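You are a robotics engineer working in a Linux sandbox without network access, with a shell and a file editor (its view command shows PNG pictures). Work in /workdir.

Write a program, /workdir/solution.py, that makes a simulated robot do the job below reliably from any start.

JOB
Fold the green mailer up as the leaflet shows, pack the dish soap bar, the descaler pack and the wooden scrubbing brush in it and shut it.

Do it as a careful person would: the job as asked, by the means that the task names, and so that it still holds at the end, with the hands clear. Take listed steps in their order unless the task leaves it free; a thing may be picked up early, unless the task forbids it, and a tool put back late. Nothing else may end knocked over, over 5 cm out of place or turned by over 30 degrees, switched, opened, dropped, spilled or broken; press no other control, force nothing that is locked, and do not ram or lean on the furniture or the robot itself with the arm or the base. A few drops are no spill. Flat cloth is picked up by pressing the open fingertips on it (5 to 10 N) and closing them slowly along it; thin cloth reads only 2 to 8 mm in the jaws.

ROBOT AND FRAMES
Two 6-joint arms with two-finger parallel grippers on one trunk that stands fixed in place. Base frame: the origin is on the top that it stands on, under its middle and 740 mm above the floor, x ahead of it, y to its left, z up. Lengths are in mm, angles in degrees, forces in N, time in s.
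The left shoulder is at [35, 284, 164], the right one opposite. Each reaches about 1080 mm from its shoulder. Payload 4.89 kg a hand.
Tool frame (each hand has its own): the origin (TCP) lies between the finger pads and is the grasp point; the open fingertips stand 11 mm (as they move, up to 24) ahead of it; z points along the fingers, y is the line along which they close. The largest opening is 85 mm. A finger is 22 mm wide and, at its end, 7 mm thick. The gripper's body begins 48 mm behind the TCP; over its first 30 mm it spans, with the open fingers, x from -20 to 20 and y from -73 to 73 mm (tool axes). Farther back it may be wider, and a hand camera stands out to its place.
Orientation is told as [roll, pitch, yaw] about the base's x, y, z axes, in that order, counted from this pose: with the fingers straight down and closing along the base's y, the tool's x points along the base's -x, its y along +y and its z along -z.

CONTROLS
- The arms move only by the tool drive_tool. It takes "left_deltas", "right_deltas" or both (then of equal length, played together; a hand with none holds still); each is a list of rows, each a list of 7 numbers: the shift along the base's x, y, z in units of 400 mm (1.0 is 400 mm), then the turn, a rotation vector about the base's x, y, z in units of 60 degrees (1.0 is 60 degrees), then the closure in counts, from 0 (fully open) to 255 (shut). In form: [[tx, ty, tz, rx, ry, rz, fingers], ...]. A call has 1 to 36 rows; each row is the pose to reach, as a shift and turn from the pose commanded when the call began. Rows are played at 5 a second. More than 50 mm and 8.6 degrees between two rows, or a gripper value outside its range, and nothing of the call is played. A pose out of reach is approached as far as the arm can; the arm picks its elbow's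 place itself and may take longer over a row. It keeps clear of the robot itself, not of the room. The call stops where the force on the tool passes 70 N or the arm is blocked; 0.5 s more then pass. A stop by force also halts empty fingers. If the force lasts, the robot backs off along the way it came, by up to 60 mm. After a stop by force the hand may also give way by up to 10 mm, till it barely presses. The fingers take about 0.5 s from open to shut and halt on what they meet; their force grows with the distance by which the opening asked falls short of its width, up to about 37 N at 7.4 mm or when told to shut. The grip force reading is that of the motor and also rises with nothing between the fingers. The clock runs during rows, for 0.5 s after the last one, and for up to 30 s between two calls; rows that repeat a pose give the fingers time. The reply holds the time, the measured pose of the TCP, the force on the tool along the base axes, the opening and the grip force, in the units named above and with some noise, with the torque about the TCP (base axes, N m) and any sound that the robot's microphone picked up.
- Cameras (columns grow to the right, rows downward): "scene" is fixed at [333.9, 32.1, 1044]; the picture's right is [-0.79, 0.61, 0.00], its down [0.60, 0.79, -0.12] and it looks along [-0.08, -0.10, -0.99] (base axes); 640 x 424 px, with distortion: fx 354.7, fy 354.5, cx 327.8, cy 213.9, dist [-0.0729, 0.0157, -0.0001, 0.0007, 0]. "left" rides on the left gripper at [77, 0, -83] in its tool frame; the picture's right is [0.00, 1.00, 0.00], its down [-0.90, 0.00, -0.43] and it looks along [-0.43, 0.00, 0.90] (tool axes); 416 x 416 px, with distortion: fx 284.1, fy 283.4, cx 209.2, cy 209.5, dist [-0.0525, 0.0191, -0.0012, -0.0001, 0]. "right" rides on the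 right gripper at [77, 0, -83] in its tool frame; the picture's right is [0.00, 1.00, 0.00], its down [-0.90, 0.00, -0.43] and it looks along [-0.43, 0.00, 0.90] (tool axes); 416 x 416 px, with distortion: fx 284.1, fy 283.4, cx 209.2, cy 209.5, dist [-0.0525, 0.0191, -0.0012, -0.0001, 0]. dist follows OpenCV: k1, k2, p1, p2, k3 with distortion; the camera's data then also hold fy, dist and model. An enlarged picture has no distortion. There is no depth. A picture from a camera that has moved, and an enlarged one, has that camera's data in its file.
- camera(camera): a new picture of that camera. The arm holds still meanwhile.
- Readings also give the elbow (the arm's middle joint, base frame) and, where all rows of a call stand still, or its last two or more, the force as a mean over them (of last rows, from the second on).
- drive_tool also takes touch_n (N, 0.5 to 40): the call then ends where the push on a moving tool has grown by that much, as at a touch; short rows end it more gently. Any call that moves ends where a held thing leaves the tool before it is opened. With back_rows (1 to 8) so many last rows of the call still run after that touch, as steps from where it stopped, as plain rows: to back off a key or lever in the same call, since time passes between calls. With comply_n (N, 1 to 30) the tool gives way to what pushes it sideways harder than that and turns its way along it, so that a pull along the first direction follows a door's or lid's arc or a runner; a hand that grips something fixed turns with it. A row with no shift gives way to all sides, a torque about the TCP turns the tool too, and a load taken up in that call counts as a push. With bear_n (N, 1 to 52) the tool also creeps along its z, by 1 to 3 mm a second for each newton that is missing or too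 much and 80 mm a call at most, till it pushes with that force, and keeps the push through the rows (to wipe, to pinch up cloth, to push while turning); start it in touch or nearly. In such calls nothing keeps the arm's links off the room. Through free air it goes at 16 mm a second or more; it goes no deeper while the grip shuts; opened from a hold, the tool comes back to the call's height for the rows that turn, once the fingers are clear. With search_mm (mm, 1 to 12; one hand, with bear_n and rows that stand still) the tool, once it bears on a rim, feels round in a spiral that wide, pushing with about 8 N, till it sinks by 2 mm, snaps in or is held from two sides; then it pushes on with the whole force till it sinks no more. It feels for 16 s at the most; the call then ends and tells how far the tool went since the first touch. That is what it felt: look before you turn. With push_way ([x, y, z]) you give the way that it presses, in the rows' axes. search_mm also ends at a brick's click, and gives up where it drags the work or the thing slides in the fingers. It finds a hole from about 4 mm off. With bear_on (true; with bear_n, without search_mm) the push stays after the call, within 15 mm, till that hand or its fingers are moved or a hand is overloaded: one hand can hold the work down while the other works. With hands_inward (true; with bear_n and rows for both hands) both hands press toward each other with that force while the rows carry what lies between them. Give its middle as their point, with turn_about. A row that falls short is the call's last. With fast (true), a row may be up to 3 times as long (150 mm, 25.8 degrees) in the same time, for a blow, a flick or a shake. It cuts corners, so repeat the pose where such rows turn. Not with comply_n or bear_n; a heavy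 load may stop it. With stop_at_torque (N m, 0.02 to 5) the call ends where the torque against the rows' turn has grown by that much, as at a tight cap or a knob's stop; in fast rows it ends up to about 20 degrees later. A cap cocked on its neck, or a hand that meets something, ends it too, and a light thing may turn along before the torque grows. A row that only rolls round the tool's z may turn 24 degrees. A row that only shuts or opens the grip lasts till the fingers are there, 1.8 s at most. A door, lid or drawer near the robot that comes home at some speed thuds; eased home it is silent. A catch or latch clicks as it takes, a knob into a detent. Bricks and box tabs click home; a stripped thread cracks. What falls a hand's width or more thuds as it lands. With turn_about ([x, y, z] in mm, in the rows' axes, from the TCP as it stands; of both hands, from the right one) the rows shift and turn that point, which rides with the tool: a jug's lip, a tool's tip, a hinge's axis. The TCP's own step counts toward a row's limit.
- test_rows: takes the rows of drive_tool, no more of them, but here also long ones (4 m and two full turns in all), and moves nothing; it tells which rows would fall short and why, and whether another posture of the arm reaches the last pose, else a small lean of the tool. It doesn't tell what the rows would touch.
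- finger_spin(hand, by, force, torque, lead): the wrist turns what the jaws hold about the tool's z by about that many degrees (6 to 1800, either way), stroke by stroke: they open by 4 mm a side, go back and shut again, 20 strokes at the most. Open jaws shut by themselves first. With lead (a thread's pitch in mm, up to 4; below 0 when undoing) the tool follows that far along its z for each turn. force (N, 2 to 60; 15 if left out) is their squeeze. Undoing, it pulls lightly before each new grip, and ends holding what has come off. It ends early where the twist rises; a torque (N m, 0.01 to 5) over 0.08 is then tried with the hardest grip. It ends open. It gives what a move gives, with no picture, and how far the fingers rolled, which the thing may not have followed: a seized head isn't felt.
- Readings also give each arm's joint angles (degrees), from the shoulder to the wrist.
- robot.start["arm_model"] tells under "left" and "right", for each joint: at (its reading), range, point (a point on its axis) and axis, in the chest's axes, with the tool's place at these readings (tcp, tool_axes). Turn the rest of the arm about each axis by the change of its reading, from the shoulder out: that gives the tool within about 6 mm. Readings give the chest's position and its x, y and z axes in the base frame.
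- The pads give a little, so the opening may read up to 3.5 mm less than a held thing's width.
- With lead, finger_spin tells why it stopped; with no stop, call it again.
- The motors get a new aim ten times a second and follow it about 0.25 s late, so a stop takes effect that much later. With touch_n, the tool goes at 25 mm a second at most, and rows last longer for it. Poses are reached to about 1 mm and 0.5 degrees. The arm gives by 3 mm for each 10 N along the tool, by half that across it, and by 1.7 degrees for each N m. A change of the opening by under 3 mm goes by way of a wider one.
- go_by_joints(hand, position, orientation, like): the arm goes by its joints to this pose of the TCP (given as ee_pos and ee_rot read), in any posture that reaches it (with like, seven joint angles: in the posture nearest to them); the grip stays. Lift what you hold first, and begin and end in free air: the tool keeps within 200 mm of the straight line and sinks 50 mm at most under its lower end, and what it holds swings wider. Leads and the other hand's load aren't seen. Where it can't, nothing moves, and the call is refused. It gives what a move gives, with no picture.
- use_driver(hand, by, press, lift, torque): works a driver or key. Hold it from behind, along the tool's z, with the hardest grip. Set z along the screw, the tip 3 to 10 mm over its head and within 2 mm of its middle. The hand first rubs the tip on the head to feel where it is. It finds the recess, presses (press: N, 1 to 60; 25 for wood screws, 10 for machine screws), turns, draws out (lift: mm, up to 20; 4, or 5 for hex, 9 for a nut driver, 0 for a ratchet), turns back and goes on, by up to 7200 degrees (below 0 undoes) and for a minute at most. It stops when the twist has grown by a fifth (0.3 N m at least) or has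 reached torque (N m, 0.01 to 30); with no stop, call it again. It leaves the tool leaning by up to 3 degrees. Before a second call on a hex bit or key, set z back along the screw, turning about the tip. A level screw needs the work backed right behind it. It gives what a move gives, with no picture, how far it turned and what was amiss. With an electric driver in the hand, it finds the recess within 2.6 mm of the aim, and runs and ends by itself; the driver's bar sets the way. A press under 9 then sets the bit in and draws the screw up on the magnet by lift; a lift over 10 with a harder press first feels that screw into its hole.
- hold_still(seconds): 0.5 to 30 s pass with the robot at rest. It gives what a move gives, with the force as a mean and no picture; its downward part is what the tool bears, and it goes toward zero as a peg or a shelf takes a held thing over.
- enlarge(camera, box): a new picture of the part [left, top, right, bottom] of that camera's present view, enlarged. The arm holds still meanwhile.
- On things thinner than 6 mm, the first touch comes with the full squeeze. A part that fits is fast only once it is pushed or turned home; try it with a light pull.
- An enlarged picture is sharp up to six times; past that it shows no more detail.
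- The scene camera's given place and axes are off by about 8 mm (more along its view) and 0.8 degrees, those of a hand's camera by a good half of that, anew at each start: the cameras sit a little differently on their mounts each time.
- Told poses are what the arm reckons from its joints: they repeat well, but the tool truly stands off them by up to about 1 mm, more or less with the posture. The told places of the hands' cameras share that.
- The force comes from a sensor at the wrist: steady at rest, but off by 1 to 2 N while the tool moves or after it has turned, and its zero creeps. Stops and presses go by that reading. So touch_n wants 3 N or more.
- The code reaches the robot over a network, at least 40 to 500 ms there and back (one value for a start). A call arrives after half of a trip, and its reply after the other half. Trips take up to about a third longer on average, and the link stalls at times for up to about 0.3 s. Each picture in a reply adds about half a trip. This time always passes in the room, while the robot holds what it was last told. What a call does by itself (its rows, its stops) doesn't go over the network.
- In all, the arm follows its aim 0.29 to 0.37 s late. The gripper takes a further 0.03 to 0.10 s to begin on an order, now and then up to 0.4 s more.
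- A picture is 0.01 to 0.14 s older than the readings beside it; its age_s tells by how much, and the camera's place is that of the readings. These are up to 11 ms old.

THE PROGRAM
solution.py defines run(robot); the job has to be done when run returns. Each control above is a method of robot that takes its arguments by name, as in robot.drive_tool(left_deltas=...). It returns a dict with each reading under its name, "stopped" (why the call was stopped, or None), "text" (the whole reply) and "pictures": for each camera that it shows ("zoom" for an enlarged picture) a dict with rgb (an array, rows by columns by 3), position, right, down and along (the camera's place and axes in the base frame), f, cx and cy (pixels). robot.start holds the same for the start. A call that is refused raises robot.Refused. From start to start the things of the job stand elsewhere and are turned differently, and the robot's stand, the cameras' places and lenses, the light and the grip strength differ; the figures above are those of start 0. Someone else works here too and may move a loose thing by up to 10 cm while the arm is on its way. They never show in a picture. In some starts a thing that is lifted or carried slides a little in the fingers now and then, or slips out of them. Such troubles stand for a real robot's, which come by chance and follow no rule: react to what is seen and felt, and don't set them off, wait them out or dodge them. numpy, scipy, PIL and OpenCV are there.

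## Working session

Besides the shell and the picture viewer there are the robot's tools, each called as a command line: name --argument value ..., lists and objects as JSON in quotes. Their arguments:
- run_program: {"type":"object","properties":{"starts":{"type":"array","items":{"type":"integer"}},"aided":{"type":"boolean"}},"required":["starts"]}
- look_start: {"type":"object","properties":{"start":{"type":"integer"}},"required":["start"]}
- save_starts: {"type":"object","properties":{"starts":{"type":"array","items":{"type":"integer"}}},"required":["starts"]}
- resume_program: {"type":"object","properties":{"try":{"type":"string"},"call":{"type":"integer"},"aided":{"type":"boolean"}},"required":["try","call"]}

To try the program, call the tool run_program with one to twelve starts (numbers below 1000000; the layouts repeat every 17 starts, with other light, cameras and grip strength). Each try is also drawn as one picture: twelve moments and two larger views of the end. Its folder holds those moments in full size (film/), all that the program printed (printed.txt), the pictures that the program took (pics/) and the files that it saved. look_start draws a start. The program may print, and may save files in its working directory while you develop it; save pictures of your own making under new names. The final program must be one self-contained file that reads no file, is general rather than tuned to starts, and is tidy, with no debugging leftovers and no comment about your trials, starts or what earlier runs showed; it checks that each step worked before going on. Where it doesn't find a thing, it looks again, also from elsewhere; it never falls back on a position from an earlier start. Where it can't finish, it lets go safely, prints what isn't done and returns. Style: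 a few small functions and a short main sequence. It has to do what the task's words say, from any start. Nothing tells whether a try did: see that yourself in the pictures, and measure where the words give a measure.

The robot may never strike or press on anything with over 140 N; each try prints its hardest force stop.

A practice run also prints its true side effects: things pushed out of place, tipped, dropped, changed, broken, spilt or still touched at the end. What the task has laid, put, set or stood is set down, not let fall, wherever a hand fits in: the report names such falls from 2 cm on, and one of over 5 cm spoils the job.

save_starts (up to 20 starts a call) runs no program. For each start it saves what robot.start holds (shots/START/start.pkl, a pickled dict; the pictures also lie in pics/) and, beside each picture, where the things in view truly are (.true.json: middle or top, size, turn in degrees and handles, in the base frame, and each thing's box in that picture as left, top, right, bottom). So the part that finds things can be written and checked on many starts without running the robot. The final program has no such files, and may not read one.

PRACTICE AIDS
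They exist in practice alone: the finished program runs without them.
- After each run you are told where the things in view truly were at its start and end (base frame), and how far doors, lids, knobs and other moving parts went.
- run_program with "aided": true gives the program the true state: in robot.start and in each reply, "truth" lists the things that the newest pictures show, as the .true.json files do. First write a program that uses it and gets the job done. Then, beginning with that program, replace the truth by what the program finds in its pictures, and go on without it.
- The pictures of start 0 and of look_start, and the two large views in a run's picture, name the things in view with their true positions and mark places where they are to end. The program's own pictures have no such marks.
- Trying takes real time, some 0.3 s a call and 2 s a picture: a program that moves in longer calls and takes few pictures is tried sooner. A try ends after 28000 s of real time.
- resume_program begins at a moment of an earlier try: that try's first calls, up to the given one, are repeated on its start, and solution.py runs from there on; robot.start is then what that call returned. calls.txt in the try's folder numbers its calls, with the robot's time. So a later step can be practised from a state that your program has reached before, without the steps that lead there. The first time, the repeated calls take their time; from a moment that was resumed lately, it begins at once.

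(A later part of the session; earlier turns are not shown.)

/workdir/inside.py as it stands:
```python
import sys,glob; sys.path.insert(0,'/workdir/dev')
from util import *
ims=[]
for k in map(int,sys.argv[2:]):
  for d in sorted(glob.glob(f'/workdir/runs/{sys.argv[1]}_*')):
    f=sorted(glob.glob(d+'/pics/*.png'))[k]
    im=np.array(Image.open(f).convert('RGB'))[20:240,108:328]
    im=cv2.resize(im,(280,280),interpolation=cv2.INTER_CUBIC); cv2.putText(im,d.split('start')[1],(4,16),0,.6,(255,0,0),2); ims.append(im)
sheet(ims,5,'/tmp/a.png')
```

resume_program --try "044_start40005" --call 187 --aided true

```text
start 40005: the program ran to its end; ended at 798 s after 79 calls; force stops 0; side effects: none; picture: runs/058_start40005/film.png
truly, at the start (base frame, mm): green mailer middle [96.0, -198.0, 2.0], turned 57.0 degrees; dish soap bar middle [207.0, 333.0, 18.0], turned -165.0 degrees; green mailer inside top [92.0, -195.0, 3.0], turned 57.0 degrees; descaler pack middle [237.0, 191.0, 18.0], turned -170.0 degrees; wooden scrubbing brush middle [222.0, 262.0, 19.0], turned -171.0 degrees; bread board middle [222.0, 262.0, 5.0], turned -168.0 degrees
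truly, at the end (base frame, mm): green mailer middle [231.0, -95.0, 2.0], turned 88.0 degrees; dish soap bar middle [231.0, -36.0, 12.0], turned 178.0 degrees; green mailer inside top [227.0, -95.0, 3.0], turned 88.0 degrees; descaler pack middle [224.0, -154.0, 12.0], turned 176.0 degrees; wooden scrubbing brush middle [227.0, -96.0, 13.0], turned 177.0 degrees; green mailer left lid wing middle [185.0, -182.0, 123.0], turned to 86.9 degrees (shut 90.0, open 0.0); green mailer left wall top middle [228.0, -190.0, 64.0], turned to 92.9 degrees (shut 90.0, open 0.0); green mailer left outer wall middle [228.0, -194.0, 33.0], turned to 89.6 degrees (shut 90.0, open 0.0); green mailer left inner wall middle [228.0, -187.0, 33.0], turned to 86.4 degrees (shut 90.0, open 0.0); bread board middle [223.0, 255.0, 5.0], turned -168.0 degrees; green mailer right lid wing middle [190.0, -5.0, 123.0], turned to 86.4 degrees (shut 90.0, open 0.0); green mailer right wall top middle [234.0, 0.0, 64.0], turned to 93.4 degrees (shut 90.0, open 0.0); green mailer tuck flap middle [162.0, -93.0, 207.0], turned to 3.5 degrees (shut 90.0, open 0.0); green mailer front wall middle [290.0, -97.0, 33.0], turned to 89.7 degrees (shut 90.0, open 0.0); green mailer right outer wall middle [234.0, 3.0, 33.0], turned to 89.6 degrees (shut 90.0, open 0.0); green mailer right inner wall middle [234.0, -4.0, 33.0], turned to 85.9 degrees (shut 90.0, open 0.0)
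truly, parts that move: green mailer right outer wall turns from 90 (shut) to 0 (open) degrees: -0 at the start, -0.2 to 90.5 on the way, 89.6 at the end; green mailer right wall top turns from 90 (shut) to 0 (open) degrees: 0 at the start, 0 to 95.6 on the way, 93.4 at the end; green mailer right back ear turns from 90 (shut) to 0 (open) degrees: 0 at the start, -6.6 to 158.8 on the way, 89.5 at the end; green mailer right inner wall turns from 90 (shut) to 0 (open) degrees: 0 at the start, 0 to 107.3 on the way, 85.9 at the end; green mailer right front ear turns from 90 (shut) to 0 (open) degrees: -0 at the start, -19.6 to 161.7 on the way, 89.5 at the end; green mailer back wall turns from 90 (shut) to 0 (open) degrees: -0 at the start, -0.1 to 138.9 on the way, 85 at the end; green mailer front wall turns from 90 (shut) to 0 (open) degrees: 0 at the start, 0 to 143.4 on the way, 89.7 at the end; green mailer lid turns from 90 (shut) to 0 (open) degrees: -0 at the start, -0 to 16.3 on the way, 2.5 at the end
Trying again: the fingers had no room beside the descaler pack.
Trying again: the fingers had no room beside the descaler pack.
Trying again: the descaler pack slipped out.
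```

```bash
cd /workdir; cp solution_059.bak solution.py; md5sum solution.py; grep -c -E 'open\(|Spy|truth' solution.py
```

```text
268813c8e25ad792bfb12205045bd8c5  solution.py
0
```

run_program --starts '[408019,425037,442055,459073,476092,493110,510129,527149,544164,561184]'

```text
start 408019: the program ran to its end; ended at 752 s after 261 calls; force stops 0; side effects: none; picture: runs/059_start408019/film.png
truly, at the start (base frame, mm): green mailer middle [18.0, 212.0, 2.0], turned -70.0 degrees; dish soap bar middle [136.0, -255.0, 18.0], turned -64.0 degrees; green mailer inside top [22.0, 214.0, 3.0], turned -70.0 degrees; descaler pack middle [269.0, -198.0, 18.0], turned -69.0 degrees; wooden scrubbing brush middle [203.0, -227.0, 19.0], turned -70.0 degrees; mailer leaflet middle [511.0, 52.0, 133.0], turned -107.0 degrees
truly, at the end (base frame, mm): green mailer right wall top middle [229.0, 190.0, 64.0], turned to 93.0 degrees (shut 90.0, open 0.0); mailer leaflet middle [511.0, 52.0, 133.0], turned -107.0 degrees; green mailer right inner wall middle [229.0, 186.0, 33.0], turned to 86.3 degrees (shut 90.0, open 0.0); green mailer left wall top middle [236.0, 0.0, 64.0], turned to 92.5 degrees (shut 90.0, open 0.0); bread board middle [203.0, -227.0, 5.0], turned -67.0 degrees; green mailer front wall middle [292.0, 97.0, 33.0], turned to 89.1 degrees (shut 90.0, open 0.0); green mailer lid middle [232.0, 95.0, 62.0], turned to 91.1 degrees (shut 90.0, open 0.0); green mailer left outer wall middle [236.0, -4.0, 33.0], turned to 89.6 degrees (shut 90.0, open 0.0); green mailer left inner wall middle [235.0, 4.0, 33.0], turned to 86.9 degrees (shut 90.0, open 0.0); green mailer back wall middle [174.0, 93.0, 33.0], turned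 to 91.2 degrees (shut 90.0, open 0.0)
truly, parts that move: green mailer tuck flap turns from 90 (shut) to 0 (open) degrees: -0 at the start, -28.5 to 120.6 on the way, 88.5 at the end; green mailer back wall turns from 90 (shut) to 0 (open) degrees: -0 at the start, -0.1 to 139.3 on the way, 91.2 at the end; green mailer right back ear turns from 90 (shut) to 0 (open) degrees: 0 at the start, -1.2 to 162.9 on the way, 89.5 at the end; green mailer right lid wing turns from 90 (shut) to 0 (open) degrees: 0 at the start, 0 to 97.2 on the way, 89 at the end; green mailer lid turns from 90 (shut) to 0 (open) degrees: -0 at the start, -8.8 to 91.1 on the way, 91.1 at the end; green mailer right outer wall turns from 90 (shut) to 0 (open) degrees: -0 at the start, -0 to 90.5 on the way, 89.6 at the end; green mailer right wall top turns from 90 (shut) to 0 (open) degrees: 0 at the start, 0 to 96.2 on the way, 93 at the end; green mailer right inner wall turns from 90 (shut) to 0 (open) degrees: 0 at the start, 0 to 108.4 on the way, 86.3 at the end
The mailer is folded, packed and shut.

start 425037: the program ran to its end; ended at 755 s after 263 calls; force stops 0; side effects: none; picture: runs/059_start425037/film.png
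truly, at the start (base frame, mm): green mailer middle [292.0, -204.0, 2.0], turned 115.0 degrees; dish soap bar middle [118.0, 185.0, 18.0], turned -49.0 degrees; green mailer inside top [288.0, -206.0, 3.0], turned 115.0 degrees; descaler pack middle [231.0, 274.0, 18.0], turned -54.0 degrees; wooden scrubbing brush middle [174.0, 230.0, 19.0], turned -55.0 degrees; green mailer left front ear middle [423.0, -278.0, 2.0], turned to -0.0 degrees (shut 90.0, open 0.0); green mailer front wall middle [374.0, -167.0, 2.0], turned to 0.0 degrees (shut 90.0, open 0.0); green mailer left outer wall middle [346.0, -323.0, 2.0], turned to -0.0 degrees (shut 90.0, open 0.0); green mailer left wall top middle [360.0, -354.0, 2.0], turned to 0.0 degrees (shut 90.0, open 0.0); green mailer left inner wall middle [375.0, -386.0, 2.0], turned to 0.0 degrees (shut 90.0, open 0.0); green mailer right front ear middle [323.0, -57.0, 2.0], turned to -0.0 degrees (shut 90.0, open 0.0); green mailer left back ear middle [261.0, -352.0, 2.0], turned to 0.0 degrees (shut 90.0, open 0.0); green mailer back wall middle [210.0, -242.0, 2.0], turned to -0.0 degrees (shut 90.0, open 0.0); green mailer right outer wall middle [238.0, -86.0, 2.0], turned to -0.0 degrees (shut 90.0, open 0.0)
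truly, at the end (base frame, mm): green mailer left wall top middle [228.0, -189.0, 64.0], turned to 93.1 degrees (shut 90.0, open 0.0); green mailer left outer wall middle [228.0, -192.0, 33.0], turned to 89.6 degrees (shut 90.0, open 0.0); green mailer left lid wing middle [228.0, -181.0, 39.0], turned to 89.0 degrees (shut 90.0, open 0.0); green mailer left inner wall middle [228.0, -185.0, 33.0], turned to 86.3 degrees (shut 90.0, open 0.0); green mailer right wall top middle [233.0, 2.0, 64.0], turned to 93.4 degrees (shut 90.0, open 0.0); green mailer front wall middle [290.0, -95.0, 33.0], turned to 88.7 degrees (shut 90.0, open 0.0); green mailer tuck flap middle [287.0, -95.0, 32.0], turned to 88.5 degrees (shut 90.0, open 0.0); green mailer right outer wall middle [233.0, 5.0, 33.0], turned to 89.6 degrees (shut 90.0, open 0.0); green mailer lid middle [230.0, -93.0, 62.0], turned to 91.1 degrees (shut 90.0, open 0.0); green mailer right lid wing middle [232.0, -6.0, 39.0], turned to 89.0 degrees (shut 90.0, open 0.0); green mailer right inner wall middle [233.0, -2.0, 33.0], turned to 85.9 degrees (shut 90.0, open 0.0); bread board middle [174.0, 230.0, 5.0], turned -52.0 degrees; green mailer back wall middle [172.0, -92.0, 33.0], turned to 91.2 degrees (shut 90.0, open 0.0)
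truly, parts that move: green mailer left front ear turns from 90 (shut) to 0 (open) degrees: -0 at the start, -18.9 to 159.9 on the way, 89.5 at the end; green mailer front wall turns from 90 (shut) to 0 (open) degrees: 0 at the start, 0 to 143.2 on the way, 88.7 at the end; green mailer left outer wall turns from 90 (shut) to 0 (open) degrees: -0 at the start, -0 to 90.4 on the way, 89.6 at the end; green mailer left wall top turns from 90 (shut) to 0 (open) degrees: 0 at the start, 0 to 96.7 on the way, 93.1 at the end; green mailer left inner wall turns from 90 (shut) to 0 (open) degrees: 0 at the start, 0 to 105.6 on the way, 86.3 at the end; green mailer right front ear turns from 90 (shut) to 0 (open) degrees: -0 at the start, -18.9 to 159.9 on the way, 89.5 at the end; green mailer left back ear turns from 90 (shut) to 0 (open) degrees: 0 at the start, -1.1 to 160.8 on the way, 89.5 at the end; green mailer back wall turns from 90 (shut) to 0 (open) degrees: -0 at the start, -0.1 to 139.2 on the way, 91.2 at the end
The mailer is folded, packed and shut.

start 442055: the program ran to its end; ended at 743 s after 270 calls; force stops 0; side effects: none; picture: runs/059_start442055/film.png
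truly, at the start (base frame, mm): green mailer middle [96.0, -198.0, 2.0], turned 57.0 degrees; dish soap bar middle [207.0, 332.0, 18.0], turned -165.0 degrees; green mailer inside top [92.0, -195.0, 3.0], turned 57.0 degrees; descaler pack middle [237.0, 191.0, 18.0], turned -170.0 degrees; wooden scrubbing brush middle [222.0, 262.0, 19.0], turned -171.0 degrees; green mailer right front ear middle [236.0, -145.0, 2.0], turned to -0.0 degrees (shut 90.0, open 0.0)
truly, at the end (base frame, mm): green mailer left wall top middle [228.0, -192.0, 65.0], turned to 88.4 degrees (shut 90.0, open 0.0); green mailer left outer wall middle [228.0, -195.0, 33.0], turned to 89.6 degrees (shut 90.0, open 0.0); green mailer left lid wing middle [228.0, -184.0, 39.0], turned to 89.1 degrees (shut 90.0, open 0.0); green mailer left inner wall middle [228.0, -188.0, 34.0], turned to 91.0 degrees (shut 90.0, open 0.0); bread board middle [222.0, 257.0, 5.0], turned -169.0 degrees; green mailer right wall top middle [233.0, -1.0, 65.0], turned to 88.3 degrees (shut 90.0, open 0.0); green mailer front wall middle [290.0, -98.0, 33.0], turned to 88.6 degrees (shut 90.0, open 0.0); green mailer tuck flap middle [287.0, -98.0, 32.0], turned to 88.5 degrees (shut 90.0, open 0.0); green mailer lid middle [230.0, -97.0, 62.0], turned to 91.1 degrees (shut 90.0, open 0.0); green mailer right outer wall middle [233.0, 2.0, 33.0], turned to 89.6 degrees (shut 90.0, open 0.0); green mailer right lid wing middle [232.0, -9.0, 39.0], turned to 89.1 degrees (shut 90.0, open 0.0); green mailer right inner wall middle [233.0, -5.0, 34.0], turned to 91.0 degrees (shut 90.0, open 0.0); green mailer back wall middle [172.0, -95.0, 33.0], turned to 91.2 degrees (shut 90.0, open 0.0)
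truly, parts that move: green mailer right front ear turns from 90 (shut) to 0 (open) degrees: -0 at the start, -20.5 to 162.3 on the way, 89.5 at the end; green mailer right outer wall turns from 90 (shut) to 0 (open) degrees: -0 at the start, -0.8 to 90.9 on the way, 89.6 at the end; green mailer right back ear turns from 90 (shut) to 0 (open) degrees: 0 at the start, -6.4 to 157.5 on the way, 89.5 at the end; green mailer right wall top turns from 90 (shut) to 0 (open) degrees: 0 at the start, 0 to 91.9 on the way, 88.3 at the end; green mailer right inner wall turns from 90 (shut) to 0 (open) degrees: 0 at the start, 0 to 107.4 on the way, 91 at the end; green mailer back wall turns from 90 (shut) to 0 (open) degrees: -0 at the start, -0.1 to 138.8 on the way, 91.2 at the end; green mailer front wall turns from 90 (shut) to 0 (open) degrees: 0 at the start, 0 to 143.8 on the way, 88.6 at the end; green mailer lid turns from 90 (shut) to 0 (open) degrees: -0 at the start, -6.3 to 91.1 on the way, 91.1 at the end
The mailer is folded, packed and shut.

start 459073: the program ran to its end; ended at 729 s after 261 calls; force stops 0; side effects: none; picture: runs/059_start459073/film.png
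truly, at the start (base frame, mm): green mailer middle [240.0, -248.0, 2.0], turned 99.0 degrees; dish soap bar middle [277.0, 278.0, 18.0], turned 177.0 degrees; green mailer inside top [236.0, -249.0, 3.0], turned 99.0 degrees; descaler pack middle [263.0, 135.0, 18.0], turned 172.0 degrees; wooden scrubbing brush middle [270.0, 206.0, 19.0], turned 171.0 degrees; bread board middle [270.0, 206.0, 5.0], turned 174.0 degrees; green mailer left front ear middle [348.0, -353.0, 2.0], turned to -0.0 degrees (shut 90.0, open 0.0)
truly, at the end (base frame, mm): bread board middle [270.0, 206.0, 5.0], turned 174.0 degrees; green mailer left wall top middle [228.0, -191.0, 64.0], turned to 93.2 degrees (shut 90.0, open 0.0); green mailer left outer wall middle [228.0, -194.0, 33.0], turned to 89.6 degrees (shut 90.0, open 0.0); green mailer left lid wing middle [228.0, -183.0, 39.0], turned to 89.0 degrees (shut 90.0, open 0.0); green mailer left inner wall middle [228.0, -187.0, 33.0], turned to 86.2 degrees (shut 90.0, open 0.0); green mailer right wall top middle [235.0, 0.0, 64.0], turned to 92.6 degrees (shut 90.0, open 0.0); green mailer front wall middle [291.0, -98.0, 33.0], turned to 89.1 degrees (shut 90.0, open 0.0); green mailer tuck flap middle [288.0, -98.0, 32.0], turned to 88.7 degrees (shut 90.0, open 0.0); green mailer lid middle [231.0, -96.0, 62.0], turned to 90.9 degrees (shut 90.0, open 0.0); green mailer right outer wall middle [235.0, 3.0, 33.0], turned to 89.6 degrees (shut 90.0, open 0.0); green mailer right lid wing middle [234.0, -8.0, 39.0], turned to 89.0 degrees (shut 90.0, open 0.0); green mailer right inner wall middle [235.0, -4.0, 33.0], turned to 86.8 degrees (shut 90.0, open 0.0); green mailer back wall middle [173.0, -94.0, 33.0],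 turned to 91.2 degrees (shut 90.0, open 0.0)
truly, parts that move: green mailer left front ear turns from 90 (shut) to 0 (open) degrees: -0 at the start, -19.7 to 162.7 on the way, 89.5 at the end; green mailer front wall turns from 90 (shut) to 0 (open) degrees: 0 at the start, 0 to 143.5 on the way, 89.1 at the end; green mailer left outer wall turns from 90 (shut) to 0 (open) degrees: -0 at the start, -0 to 90.7 on the way, 89.6 at the end; green mailer left wall top turns from 90 (shut) to 0 (open) degrees: 0 at the start, 0 to 96.3 on the way, 93.2 at the end; green mailer left inner wall turns from 90 (shut) to 0 (open) degrees: 0 at the start, 0 to 108.8 on the way, 86.2 at the end; green mailer back wall turns from 90 (shut) to 0 (open) degrees: -0 at the start, -0.1 to 139.2 on the way, 91.2 at the end; green mailer right front ear turns from 90 (shut) to 0 (open) degrees: -0 at the start, -19.7 to 161.4 on the way, 89.5 at the end; green mailer right back ear turns from 90 (shut) to 0 (open) degrees: 0 at the start, -6.8 to 157.8 on the way, 89.5 at the end
The mailer is folded, packed and shut.

start 476092: the program ran to its end; ended at 803 s after 271 calls; force stops 0; side effects: none; picture: runs/059_start476092/film.png
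truly, at the start (base frame, mm): green mailer middle [278.0, -245.0, 2.0], turned 114.0 degrees; dish soap bar middle [312.0, 215.0, 18.0], turned 50.0 degrees; green mailer inside top [275.0, -246.0, 3.0], turned 114.0 degrees; descaler pack middle [207.0, 314.0, 18.0], turned 45.0 degrees; wooden scrubbing brush middle [260.0, 264.0, 19.0], turned 44.0 degrees; green mailer left front ear middle [409.0, -319.0, 2.0], turned to -0.0 degrees (shut 90.0, open 0.0); green mailer front wall middle [361.0, -208.0, 2.0], turned to 0.0 degrees (shut 90.0, open 0.0); green mailer right front ear middle [310.0, -98.0, 2.0], turned to -0.0 degrees (shut 90.0, open 0.0); green mailer left outer wall middle [331.0, -364.0, 2.0], turned to -0.0 degrees (shut 90.0, open 0.0); green mailer left wall top middle [345.0, -395.0, 2.0], turned to 0.0 degrees (shut 90.0, open 0.0); green mailer left inner wall middle [359.0, -427.0, 2.0], turned to 0.0 degrees (shut 90.0, open 0.0); green mailer right outer wall middle [225.0, -126.0, 2.0], turned to -0.0 degrees (shut 90.0, open 0.0); green mailer right wall top middle [211.0, -94.0, 2.0], turned to 0.0 degrees (shut 90.0, open 0.0); green mailer left back ear middle [246.0, -392.0, 2.0], turned to 0.0 degrees (shut 90.0, open 0.0); green mailer back wall middle [195.0, -282.0, 2.0], turned to -0.0 degrees (shut 90.0, open 0.0)
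truly, at the end (base frame, mm): green mailer left wall top middle [229.0, -189.0, 64.0], turned to 93.3 degrees (shut 90.0, open 0.0); bread board middle [260.0, 264.0, 5.0], turned 47.0 degrees; green mailer left outer wall middle [229.0, -193.0, 33.0], turned to 89.6 degrees (shut 90.0, open 0.0); green mailer left lid wing middle [229.0, -181.0, 39.0], turned to 89.0 degrees (shut 90.0, open 0.0); green mailer left inner wall middle [229.0, -186.0, 33.0], turned to 86.0 degrees (shut 90.0, open 0.0); green mailer right wall top middle [234.0, 1.0, 64.0], turned to 92.5 degrees (shut 90.0, open 0.0); green mailer front wall middle [291.0, -96.0, 33.0], turned to 89.1 degrees (shut 90.0, open 0.0); green mailer tuck flap middle [288.0, -96.0, 32.0], turned to 88.5 degrees (shut 90.0, open 0.0); green mailer right outer wall middle [234.0, 4.0, 33.0], turned to 89.6 degrees (shut 90.0, open 0.0); green mailer lid middle [231.0, -94.0, 62.0], turned to 91.1 degrees (shut 90.0, open 0.0); green mailer right lid wing middle [233.0, -7.0, 39.0], turned to 89.0 degrees (shut 90.0, open 0.0); green mailer right inner wall middle [234.0, -3.0, 33.0], turned to 86.8 degrees (shut 90.0, open 0.0); green mailer back wall middle [173.0, -93.0, 33.0], turned to 91.2 degrees (shut 90.0, open 0.0)
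truly, parts that move: green mailer left front ear turns from 90 (shut) to 0 (open) degrees: -0 at the start, -20 to 161.9 on the way, 89.5 at the end; green mailer front wall turns from 90 (shut) to 0 (open) degrees: 0 at the start, 0 to 143.6 on the way, 89.1 at the end; green mailer right front ear turns from 90 (shut) to 0 (open) degrees: -0 at the start, -20 to 162.2 on the way, 89.5 at the end; green mailer left outer wall turns from 90 (shut) to 0 (open) degrees: -0 at the start, -0 to 90.6 on the way, 89.6 at the end; green mailer left wall top turns from 90 (shut) to 0 (open) degrees: 0 at the start, 0 to 98.1 on the way, 93.3 at the end; green mailer left inner wall turns from 90 (shut) to 0 (open) degrees: 0 at the start, 0 to 108.2 on the way, 86 at the end; green mailer right outer wall turns from 90 (shut) to 0 (open) degrees: -0 at the start, -0.2 to 90.5 on the way, 89.6 at the end; green mailer right wall top turns from 90 (shut) to 0 (open) degrees: 0 at the start, -0.1 to 96.3 on the way, 92.5 at the end
Trying again: the dish soap bar slipped out.
The mailer is folded, packed and shut.

start 493110: the program ran to its end; ended at 760 s after 260 calls; force stops 0; side effects: none; picture: runs/059_start493110/film.png
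truly, at the start (base frame, mm): green mailer middle [274.0, -239.0, 2.0], turned 70.0 degrees; dish soap bar middle [283.0, 239.0, 18.0], turned 142.0 degrees; green mailer inside top [270.0, -237.0, 3.0], turned 70.0 degrees; descaler pack middle [188.0, 130.0, 18.0], turned 137.0 degrees; wooden scrubbing brush middle [235.0, 185.0, 19.0], turned 136.0 degrees; green mailer right front ear middle [400.0, -156.0, 2.0], turned to -0.0 degrees (shut 90.0, open 0.0); green mailer front wall middle [358.0, -270.0, 2.0], turned to 0.0 degrees (shut 90.0, open 0.0); green mailer left front ear middle [315.0, -383.0, 2.0], turned to -0.0 degrees (shut 90.0, open 0.0); green mailer right outer wall middle [319.0, -117.0, 2.0], turned to -0.0 degrees (shut 90.0, open 0.0); green mailer right wall top middle [331.0, -84.0, 2.0], turned to 0.0 degrees (shut 90.0, open 0.0); green mailer right inner wall middle [343.0, -52.0, 2.0], turned to 0.0 degrees (shut 90.0, open 0.0)
truly, at the end (base frame, mm): green mailer left wall top middle [228.0, -189.0, 64.0], turned to 93.4 degrees (shut 90.0, open 0.0); bread board middle [235.0, 186.0, 5.0], turned 139.0 degrees; green mailer left outer wall middle [228.0, -192.0, 33.0], turned to 89.6 degrees (shut 90.0, open 0.0); green mailer left lid wing middle [228.0, -181.0, 39.0], turned to 89.0 degrees (shut 90.0, open 0.0); green mailer left inner wall middle [228.0, -185.0, 33.0], turned to 86.0 degrees (shut 90.0, open 0.0); green mailer right wall top middle [234.0, 2.0, 64.0], turned to 92.6 degrees (shut 90.0, open 0.0); green mailer front wall middle [291.0, -95.0, 33.0], turned to 89.0 degrees (shut 90.0, open 0.0); green mailer tuck flap middle [288.0, -95.0, 32.0], turned to 88.7 degrees (shut 90.0, open 0.0); green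 mailer right outer wall middle [234.0, 5.0, 33.0], turned to 89.6 degrees (shut 90.0, open 0.0); green mailer lid middle [231.0, -93.0, 62.0], turned to 90.9 degrees (shut 90.0, open 0.0); green mailer right lid wing middle [234.0, -6.0, 39.0], turned to 89.0 degrees (shut 90.0, open 0.0); green mailer right inner wall middle [234.0, -2.0, 33.0], turned to 86.8 degrees (shut 90.0, open 0.0); green mailer back wall middle [173.0, -92.0, 33.0], turned to 91.2 degrees (shut 90.0, open 0.0)
truly, parts that move: green mailer right front ear turns from 90 (shut) to 0 (open) degrees: -0 at the start, -17.5 to 161.6 on the way, 89.5 at the end; green mailer front wall turns from 90 (shut) to 0 (open) degrees: 0 at the start, 0 to 142.7 on the way, 89 at the end; green mailer left front ear turns from 90 (shut) to 0 (open) degrees: -0 at the start, -17.5 to 161.2 on the way, 89.5 at the end; green mailer right outer wall turns from 90 (shut) to 0 (open) degrees: -0 at the start, -0.2 to 90.5 on the way, 89.6 at the end; green mailer right wall top turns from 90 (shut) to 0 (open) degrees: 0 at the start, 0 to 95.5 on the way, 92.6 at the end; green mailer right inner wall turns from 90 (shut) to 0 (open) degrees: 0 at the start, 0 to 107.7 on the way, 86.8 at the end; green mailer left outer wall turns from 90 (shut) to 0 (open) degrees: -0 at the start, -0 to 90.5 on the way, 89.6 at the end; green mailer left wall top turns from 90 (shut) to 0 (open) degrees: 0 at the start, 0 to 98.2 on the way, 93.4 at the end
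The mailer is folded, packed and shut.

start 510129: the program ran to its end; ended at 752 s after 260 calls; force stops 0; side effects: none; picture: runs/059_start510129/film.png
truly, at the start (base frame, mm): green mailer middle [276.0, -243.0, 2.0], turned 88.0 degrees; dish soap bar middle [136.0, 128.0, 18.0], turned -13.0 degrees; green mailer inside top [272.0, -243.0, 3.0], turned 88.0 degrees; descaler pack middle [175.0, 267.0, 18.0], turned -18.0 degrees; wooden scrubbing brush middle [156.0, 198.0, 19.0], turned -19.0 degrees; green mailer front wall middle [367.0, -247.0, 2.0], turned to 0.0 degrees (shut 90.0, open 0.0); green mailer left front ear middle [360.0, -368.0, 2.0], turned to -0.0 degrees (shut 90.0, open 0.0); green mailer right front ear middle [371.0, -126.0, 2.0], turned to -0.0 degrees (shut 90.0, open 0.0); green mailer right inner wall middle [285.0, -44.0, 2.0], turned to 0.0 degrees (shut 90.0, open 0.0); green mailer right wall top middle [283.0, -78.0, 2.0], turned to 0.0 degrees (shut 90.0, open 0.0); green mailer right outer wall middle [282.0, -113.0, 2.0], turned to -0.0 degrees (shut 90.0, open 0.0)
truly, at the end (base frame, mm): green mailer left wall top middle [229.0, -190.0, 64.0], turned to 92.3 degrees (shut 90.0, open 0.0); green mailer left lid wing middle [229.0, -182.0, 40.0], turned to 89.0 degrees (shut 90.0, open 0.0); green mailer left outer wall middle [229.0, -193.0, 33.0], turned to 89.6 degrees (shut 90.0, open 0.0); green mailer left inner wall middle [229.0, -186.0, 33.0], turned to 87.1 degrees (shut 90.0, open 0.0); green mailer right wall top middle [233.0, 0.0, 64.0], turned to 93.0 degrees (shut 90.0, open 0.0); green mailer front wall middle [291.0, -96.0, 33.0], turned to 88.7 degrees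 (shut 90.0, open 0.0); green mailer tuck flap middle [287.0, -96.0, 34.0], turned to 89.6 degrees (shut 90.0, open 0.0); green mailer lid middle [231.0, -95.0, 63.0], turned to 90.0 degrees (shut 90.0, open 0.0); green mailer right outer wall middle [233.0, 4.0, 33.0], turned to 89.6 degrees (shut 90.0, open 0.0); green mailer right lid wing middle [233.0, -8.0, 40.0], turned to 89.0 degrees (shut 90.0, open 0.0); green mailer right inner wall middle [233.0, -4.0, 33.0], turned to 86.3 degrees (shut 90.0, open 0.0); bread board middle [156.0, 198.0, 5.0], turned -16.0 degrees; green mailer back wall middle [173.0, -94.0, 33.0], turned to 91.2 degrees (shut 90.0, open 0.0)
truly, parts that move: green mailer front wall turns from 90 (shut) to 0 (open) degrees: 0 at the start, 0 to 143.8 on the way, 88.7 at the end; green mailer left front ear turns from 90 (shut) to 0 (open) degrees: -0 at the start, -20.6 to 161.8 on the way, 89.5 at the end; green mailer right front ear turns from 90 (shut) to 0 (open) degrees: -0 at the start, -20.6 to 161.7 on the way, 89.5 at the end; green mailer right inner wall turns from 90 (shut) to 0 (open) degrees: 0 at the start, 0 to 100 on the way, 86.3 at the end; green mailer right wall top turns from 90 (shut) to 0 (open) degrees: 0 at the start, 0 to 95.8 on the way, 93 at the end; green mailer right outer wall turns from 90 (shut) to 0 (open) degrees: -0 at the start, -0.2 to 90.5 on the way, 89.6 at the end; green mailer left outer wall turns from 90 (shut) to 0 (open) degrees: -0 at the start, -0 to 90.4 on the way, 89.6 at the end; green mailer left wall top turns from 90 (shut) to 0 (open) degrees: 0 at the start, 0 to 96.8 on the way, 92.3 at the end
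The mailer is folded, packed and shut.

start 527149: the program ran to its end; ended at 796 s after 262 calls; force stops 0; side effects: none; picture: runs/059_start527149/film.png
truly, at the start (base frame, mm): green mailer middle [231.0, -191.0, 2.0], turned 62.0 degrees; dish soap bar middle [154.0, 226.0, 18.0], turned -62.0 degrees; green mailer inside top [228.0, -189.0, 3.0], turned 62.0 degrees; descaler pack middle [284.0, 288.0, 18.0], turned -67.0 degrees; wooden scrubbing brush middle [219.0, 257.0, 19.0], turned -68.0 degrees; green mailer right front ear middle [367.0, -125.0, 2.0], turned to -0.0 degrees (shut 90.0, open 0.0); green mailer right inner wall middle [324.0, -15.0, 2.0], turned to 0.0 degrees (shut 90.0, open 0.0); green mailer right wall top middle [308.0, -45.0, 2.0], turned to 0.0 degrees (shut 90.0, open 0.0); green mailer right outer wall middle [292.0, -76.0, 2.0], turned to -0.0 degrees (shut 90.0, open 0.0); green mailer front wall middle [311.0, -233.0, 2.0], turned to 0.0 degrees (shut 90.0, open 0.0)
truly, at the end (base frame, mm): green mailer left wall top middle [230.0, -191.0, 64.0], turned to 94.1 degrees (shut 90.0, open 0.0); green mailer left lid wing middle [230.0, -184.0, 40.0], turned to 88.6 degrees (shut 90.0, open 0.0); green mailer left outer wall middle [230.0, -195.0, 33.0], turned to 89.6 degrees (shut 90.0, open 0.0); green mailer left inner wall middle [230.0, -188.0, 33.0], turned to 85.6 degrees (shut 90.0, open 0.0); bread board middle [219.0, 257.0, 5.0], turned -65.0 degrees; green mailer right wall top middle [235.0, -1.0, 64.0], turned to 92.6 degrees (shut 90.0, open 0.0); green mailer front wall middle [292.0, -98.0, 33.0], turned to 89.1 degrees (shut 90.0, open 0.0); green mailer tuck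 flap middle [289.0, -98.0, 33.0], turned to 89.2 degrees (shut 90.0, open 0.0); green mailer lid middle [232.0, -96.0, 63.0], turned to 90.5 degrees (shut 90.0, open 0.0); green mailer right outer wall middle [235.0, 2.0, 33.0], turned to 89.6 degrees (shut 90.0, open 0.0); green mailer right lid wing middle [234.0, -9.0, 39.0], turned to 89.0 degrees (shut 90.0, open 0.0); green mailer right inner wall middle [234.0, -5.0, 33.0], turned to 86.7 degrees (shut 90.0, open 0.0); green mailer back wall middle [174.0, -95.0, 33.0], turned to 91.2 degrees (shut 90.0, open 0.0)
truly, parts that move: green mailer right front ear turns from 90 (shut) to 0 (open) degrees: -0 at the start, -24.3 to 159.4 on the way, 89.5 at the end; green mailer right inner wall turns from 90 (shut) to 0 (open) degrees: 0 at the start, 0 to 108.8 on the way, 86.7 at the end; green mailer right wall top turns from 90 (shut) to 0 (open) degrees: 0 at the start, 0 to 98.7 on the way, 92.6 at the end; green mailer right outer wall turns from 90 (shut) to 0 (open) degrees: -0 at the start, -0.2 to 90.4 on the way, 89.6 at the end; green mailer front wall turns from 90 (shut) to 0 (open) degrees: 0 at the start, 0 to 145.2 on the way, 89.1 at the end; green mailer left front ear turns from 90 (shut) to 0 (open) degrees: -0 at the start, -24.3 to 161 on the way, 89.5 at the end; green mailer back wall turns from 90 (shut) to 0 (open) degrees: -0 at the start, -0.1 to 139.7 on the way, 91.2 at the end; green mailer left back ear turns from 90 (shut) to 0 (open) degrees: 0 at the start, -1 to 163.1 on the way, 89.5 at the end
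The mailer is folded, packed and shut.

start 544164: the program ran to its end; ended at 752 s after 261 calls; force stops 0; side effects: none; picture: runs/059_start544164/film.png
truly, at the start (base frame, mm): green mailer middle [180.0, -98.0, 2.0], turned 111.0 degrees; dish soap bar middle [262.0, 300.0, 18.0], turned 171.0 degrees; green mailer inside top [176.0, -99.0, 3.0], turned 111.0 degrees; descaler pack middle [232.0, 159.0, 18.0], turned 166.0 degrees; wooden scrubbing brush middle [247.0, 230.0, 19.0], turned 165.0 degrees; green mailer front wall middle [265.0, -66.0, 2.0], turned to 0.0 degrees (shut 90.0, open 0.0); green mailer left front ear middle [306.0, -180.0, 2.0], turned to -0.0 degrees (shut 90.0, open 0.0); bread board middle [247.0, 230.0, 5.0], turned 168.0 degrees
truly, at the end (base frame, mm): green mailer left wall top middle [228.0, -189.0, 64.0], turned to 92.9 degrees (shut 90.0, open 0.0); bread board middle [247.0, 230.0, 5.0], turned 168.0 degrees; green mailer left outer wall middle [228.0, -193.0, 33.0], turned to 89.6 degrees (shut 90.0, open 0.0); green mailer left lid wing middle [228.0, -181.0, 39.0], turned to 89.0 degrees (shut 90.0, open 0.0); green mailer left inner wall middle [229.0, -185.0, 33.0], turned to 86.4 degrees (shut 90.0, open 0.0); green mailer right wall top middle [233.0, 1.0, 64.0], turned to 92.4 degrees (shut 90.0, open 0.0); green mailer front wall middle [290.0, -96.0, 33.0], turned to 89.0 degrees (shut 90.0, open 0.0); green mailer tuck flap middle [287.0, -96.0, 32.0], turned to 88.8 degrees (shut 90.0, open 0.0); green mailer lid middle [231.0, -94.0, 62.0], turned to 90.8 degrees (shut 90.0, open 0.0); green mailer right outer wall middle [233.0, 4.0, 33.0], turned to 89.6 degrees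 (shut 90.0, open 0.0); green mailer right lid wing middle [233.0, -7.0, 39.0], turned to 89.0 degrees (shut 90.0, open 0.0); green mailer right inner wall middle [233.0, -3.0, 33.0], turned to 87.0 degrees (shut 90.0, open 0.0); green mailer back wall middle [173.0, -93.0, 33.0], turned to 91.2 degrees (shut 90.0, open 0.0)
truly, parts that move: green mailer front wall turns from 90 (shut) to 0 (open) degrees: 0 at the start, 0 to 143.3 on the way, 89 at the end; green mailer left front ear turns from 90 (shut) to 0 (open) degrees: -0 at the start, -19.2 to 161.8 on the way, 89.5 at the end; green mailer left inner wall turns from 90 (shut) to 0 (open) degrees: 0 at the start, 0 to 108.4 on the way, 86.4 at the end; green mailer left wall top turns from 90 (shut) to 0 (open) degrees: 0 at the start, 0 to 98.4 on the way, 92.9 at the end; green mailer left outer wall turns from 90 (shut) to 0 (open) degrees: -0 at the start, -0 to 90.4 on the way, 89.6 at the end; green mailer back wall turns from 90 (shut) to 0 (open) degrees: -0 at the start, -0.1 to 139 on the way, 91.2 at the end; green mailer right outer wall turns from 90 (shut) to 0 (open) degrees: -0 at the start, -0.2 to 90.5 on the way, 89.6 at the end; green mailer right back ear turns from 90 (shut) to 0 (open) degrees: 0 at the start, -6.7 to 159.3 on the way, 89.5 at the end
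The mailer is folded, packed and shut.

start 561184: the program ran to its end; ended at 798 s after 258 calls; force stops 0; side effects: none; picture: runs/059_start561184/film.png
truly, at the start (base frame, mm): green mailer middle [279.0, -209.0, 2.0], turned 55.0 degrees; dish soap bar middle [224.0, 119.0, 18.0], turned -76.0 degrees; green mailer inside top [276.0, -207.0, 3.0], turned 55.0 degrees; descaler pack middle [366.0, 145.0, 18.0], turned -81.0 degrees; wooden scrubbing brush middle [295.0, 132.0, 19.0], turned -82.0 degrees; green mailer right front ear middle [422.0, -162.0, 2.0], turned to -0.0 degrees (shut 90.0, open 0.0); green mailer front wall middle [353.0, -261.0, 2.0], turned to 0.0 degrees (shut 90.0, open 0.0); green mailer right inner wall middle [394.0, -46.0, 2.0], turned to 0.0 degrees (shut 90.0, open 0.0); green mailer right outer wall middle [354.0, -103.0, 2.0], turned to -0.0 degrees (shut 90.0, open 0.0); green mailer right wall top middle [374.0, -74.0, 2.0], turned to 0.0 degrees (shut 90.0, open 0.0); bread board middle [295.0, 132.0, 5.0], turned -79.0 degrees; green mailer left front ear middle [282.0, -359.0, 2.0], turned to -0.0 degrees (shut 90.0, open 0.0); green mailer right back ear middle [276.0, -58.0, 2.0], turned to 0.0 degrees (shut 90.0, open 0.0)
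truly, at the end (base frame, mm): bread board middle [292.0, 137.0, 5.0], turned -82.0 degrees; green mailer left wall top middle [229.0, -191.0, 64.0], turned to 93.1 degrees (shut 90.0, open 0.0); green mailer left lid wing middle [229.0, -183.0, 40.0], turned to 89.0 degrees (shut 90.0, open 0.0); green mailer left outer wall middle [229.0, -194.0, 33.0], turned to 89.6 degrees (shut 90.0, open 0.0); green mailer left inner wall middle [229.0, -187.0, 33.0], turned to 86.3 degrees (shut 90.0, open 0.0); green mailer right wall top middle [235.0, -1.0, 64.0], turned to 91.5 degrees (shut 90.0, open 0.0); green mailer front wall middle [292.0, -98.0, 33.0], turned to 89.1 degrees (shut 90.0, open 0.0); green mailer tuck flap middle [289.0, -98.0, 33.0], turned to 89.3 degrees (shut 90.0, open 0.0); green mailer lid middle [232.0, -96.0, 63.0], turned to 90.3 degrees (shut 90.0, open 0.0); green mailer right outer wall middle [236.0, 3.0, 33.0], turned to 89.6 degrees (shut 90.0, open 0.0); green mailer right lid wing middle [235.0, -8.0, 40.0], turned to 89.0 degrees (shut 90.0, open 0.0); green mailer right inner wall middle [235.0, -4.0, 33.0], turned to 87.9 degrees (shut 90.0, open 0.0); green mailer back wall middle [174.0, -94.0, 33.0], turned to 91.2 degrees (shut 90.0, open 0.0)
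truly, parts that move: green mailer right front ear turns from 90 (shut) to 0 (open) degrees: -0 at the start, -17.6 to 161.5 on the way, 89.5 at the end; green mailer front wall turns from 90 (shut) to 0 (open) degrees: 0 at the start, 0 to 142.7 on the way, 89.1 at the end; green mailer right inner wall turns from 90 (shut) to 0 (open) degrees: 0 at the start, 0 to 108.2 on the way, 87.9 at the end; green mailer right outer wall turns from 90 (shut) to 0 (open) degrees: -0 at the start, -0.2 to 90.5 on the way, 89.6 at the end; green mailer right wall top turns from 90 (shut) to 0 (open) degrees: 0 at the start, 0 to 97.6 on the way, 91.5 at the end; green mailer left front ear turns from 90 (shut) to 0 (open) degrees: -0 at the start, -17.6 to 163.9 on the way, 89.5 at the end; green mailer right back ear turns from 90 (shut) to 0 (open) degrees: 0 at the start, -6.8 to 158 on the way, 89.5 at the end; green mailer left outer wall turns from 90 (shut) to 0 (open) degrees: -0 at the start, -0 to 90.4 on the way, 89.6 at the end
The mailer is folded, packed and shut.
```

```bash
cd /workdir; md5sum solution.py solution_059.bak; python inside.py 059 -2 -1; wc -l solution.py; ls -d runs/059_*
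```

```text
268813c8e25ad792bfb12205045bd8c5  solution.py
268813c8e25ad792bfb12205045bd8c5  solution_059.bak
972 solution.py
runs/059_start408019
runs/059_start425037
runs/059_start442055
runs/059_start459073
runs/059_start476092
runs/059_start493110
runs/059_start510129
runs/059_start527149
runs/059_start544164
runs/059_start561184
```

View /tmp/a.png

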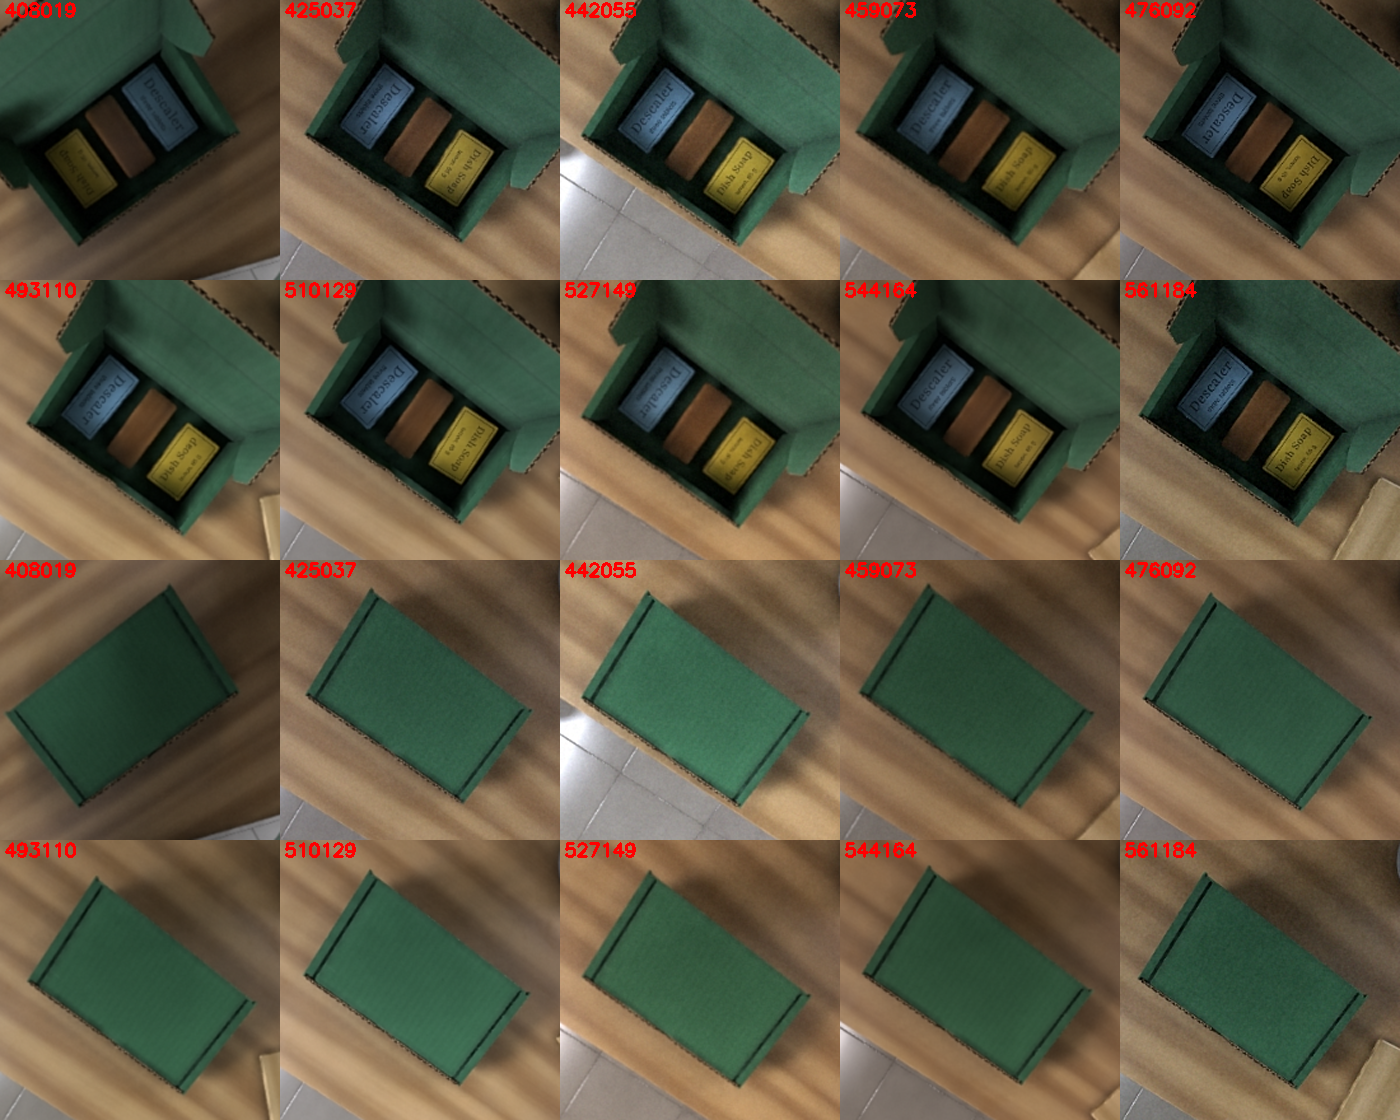

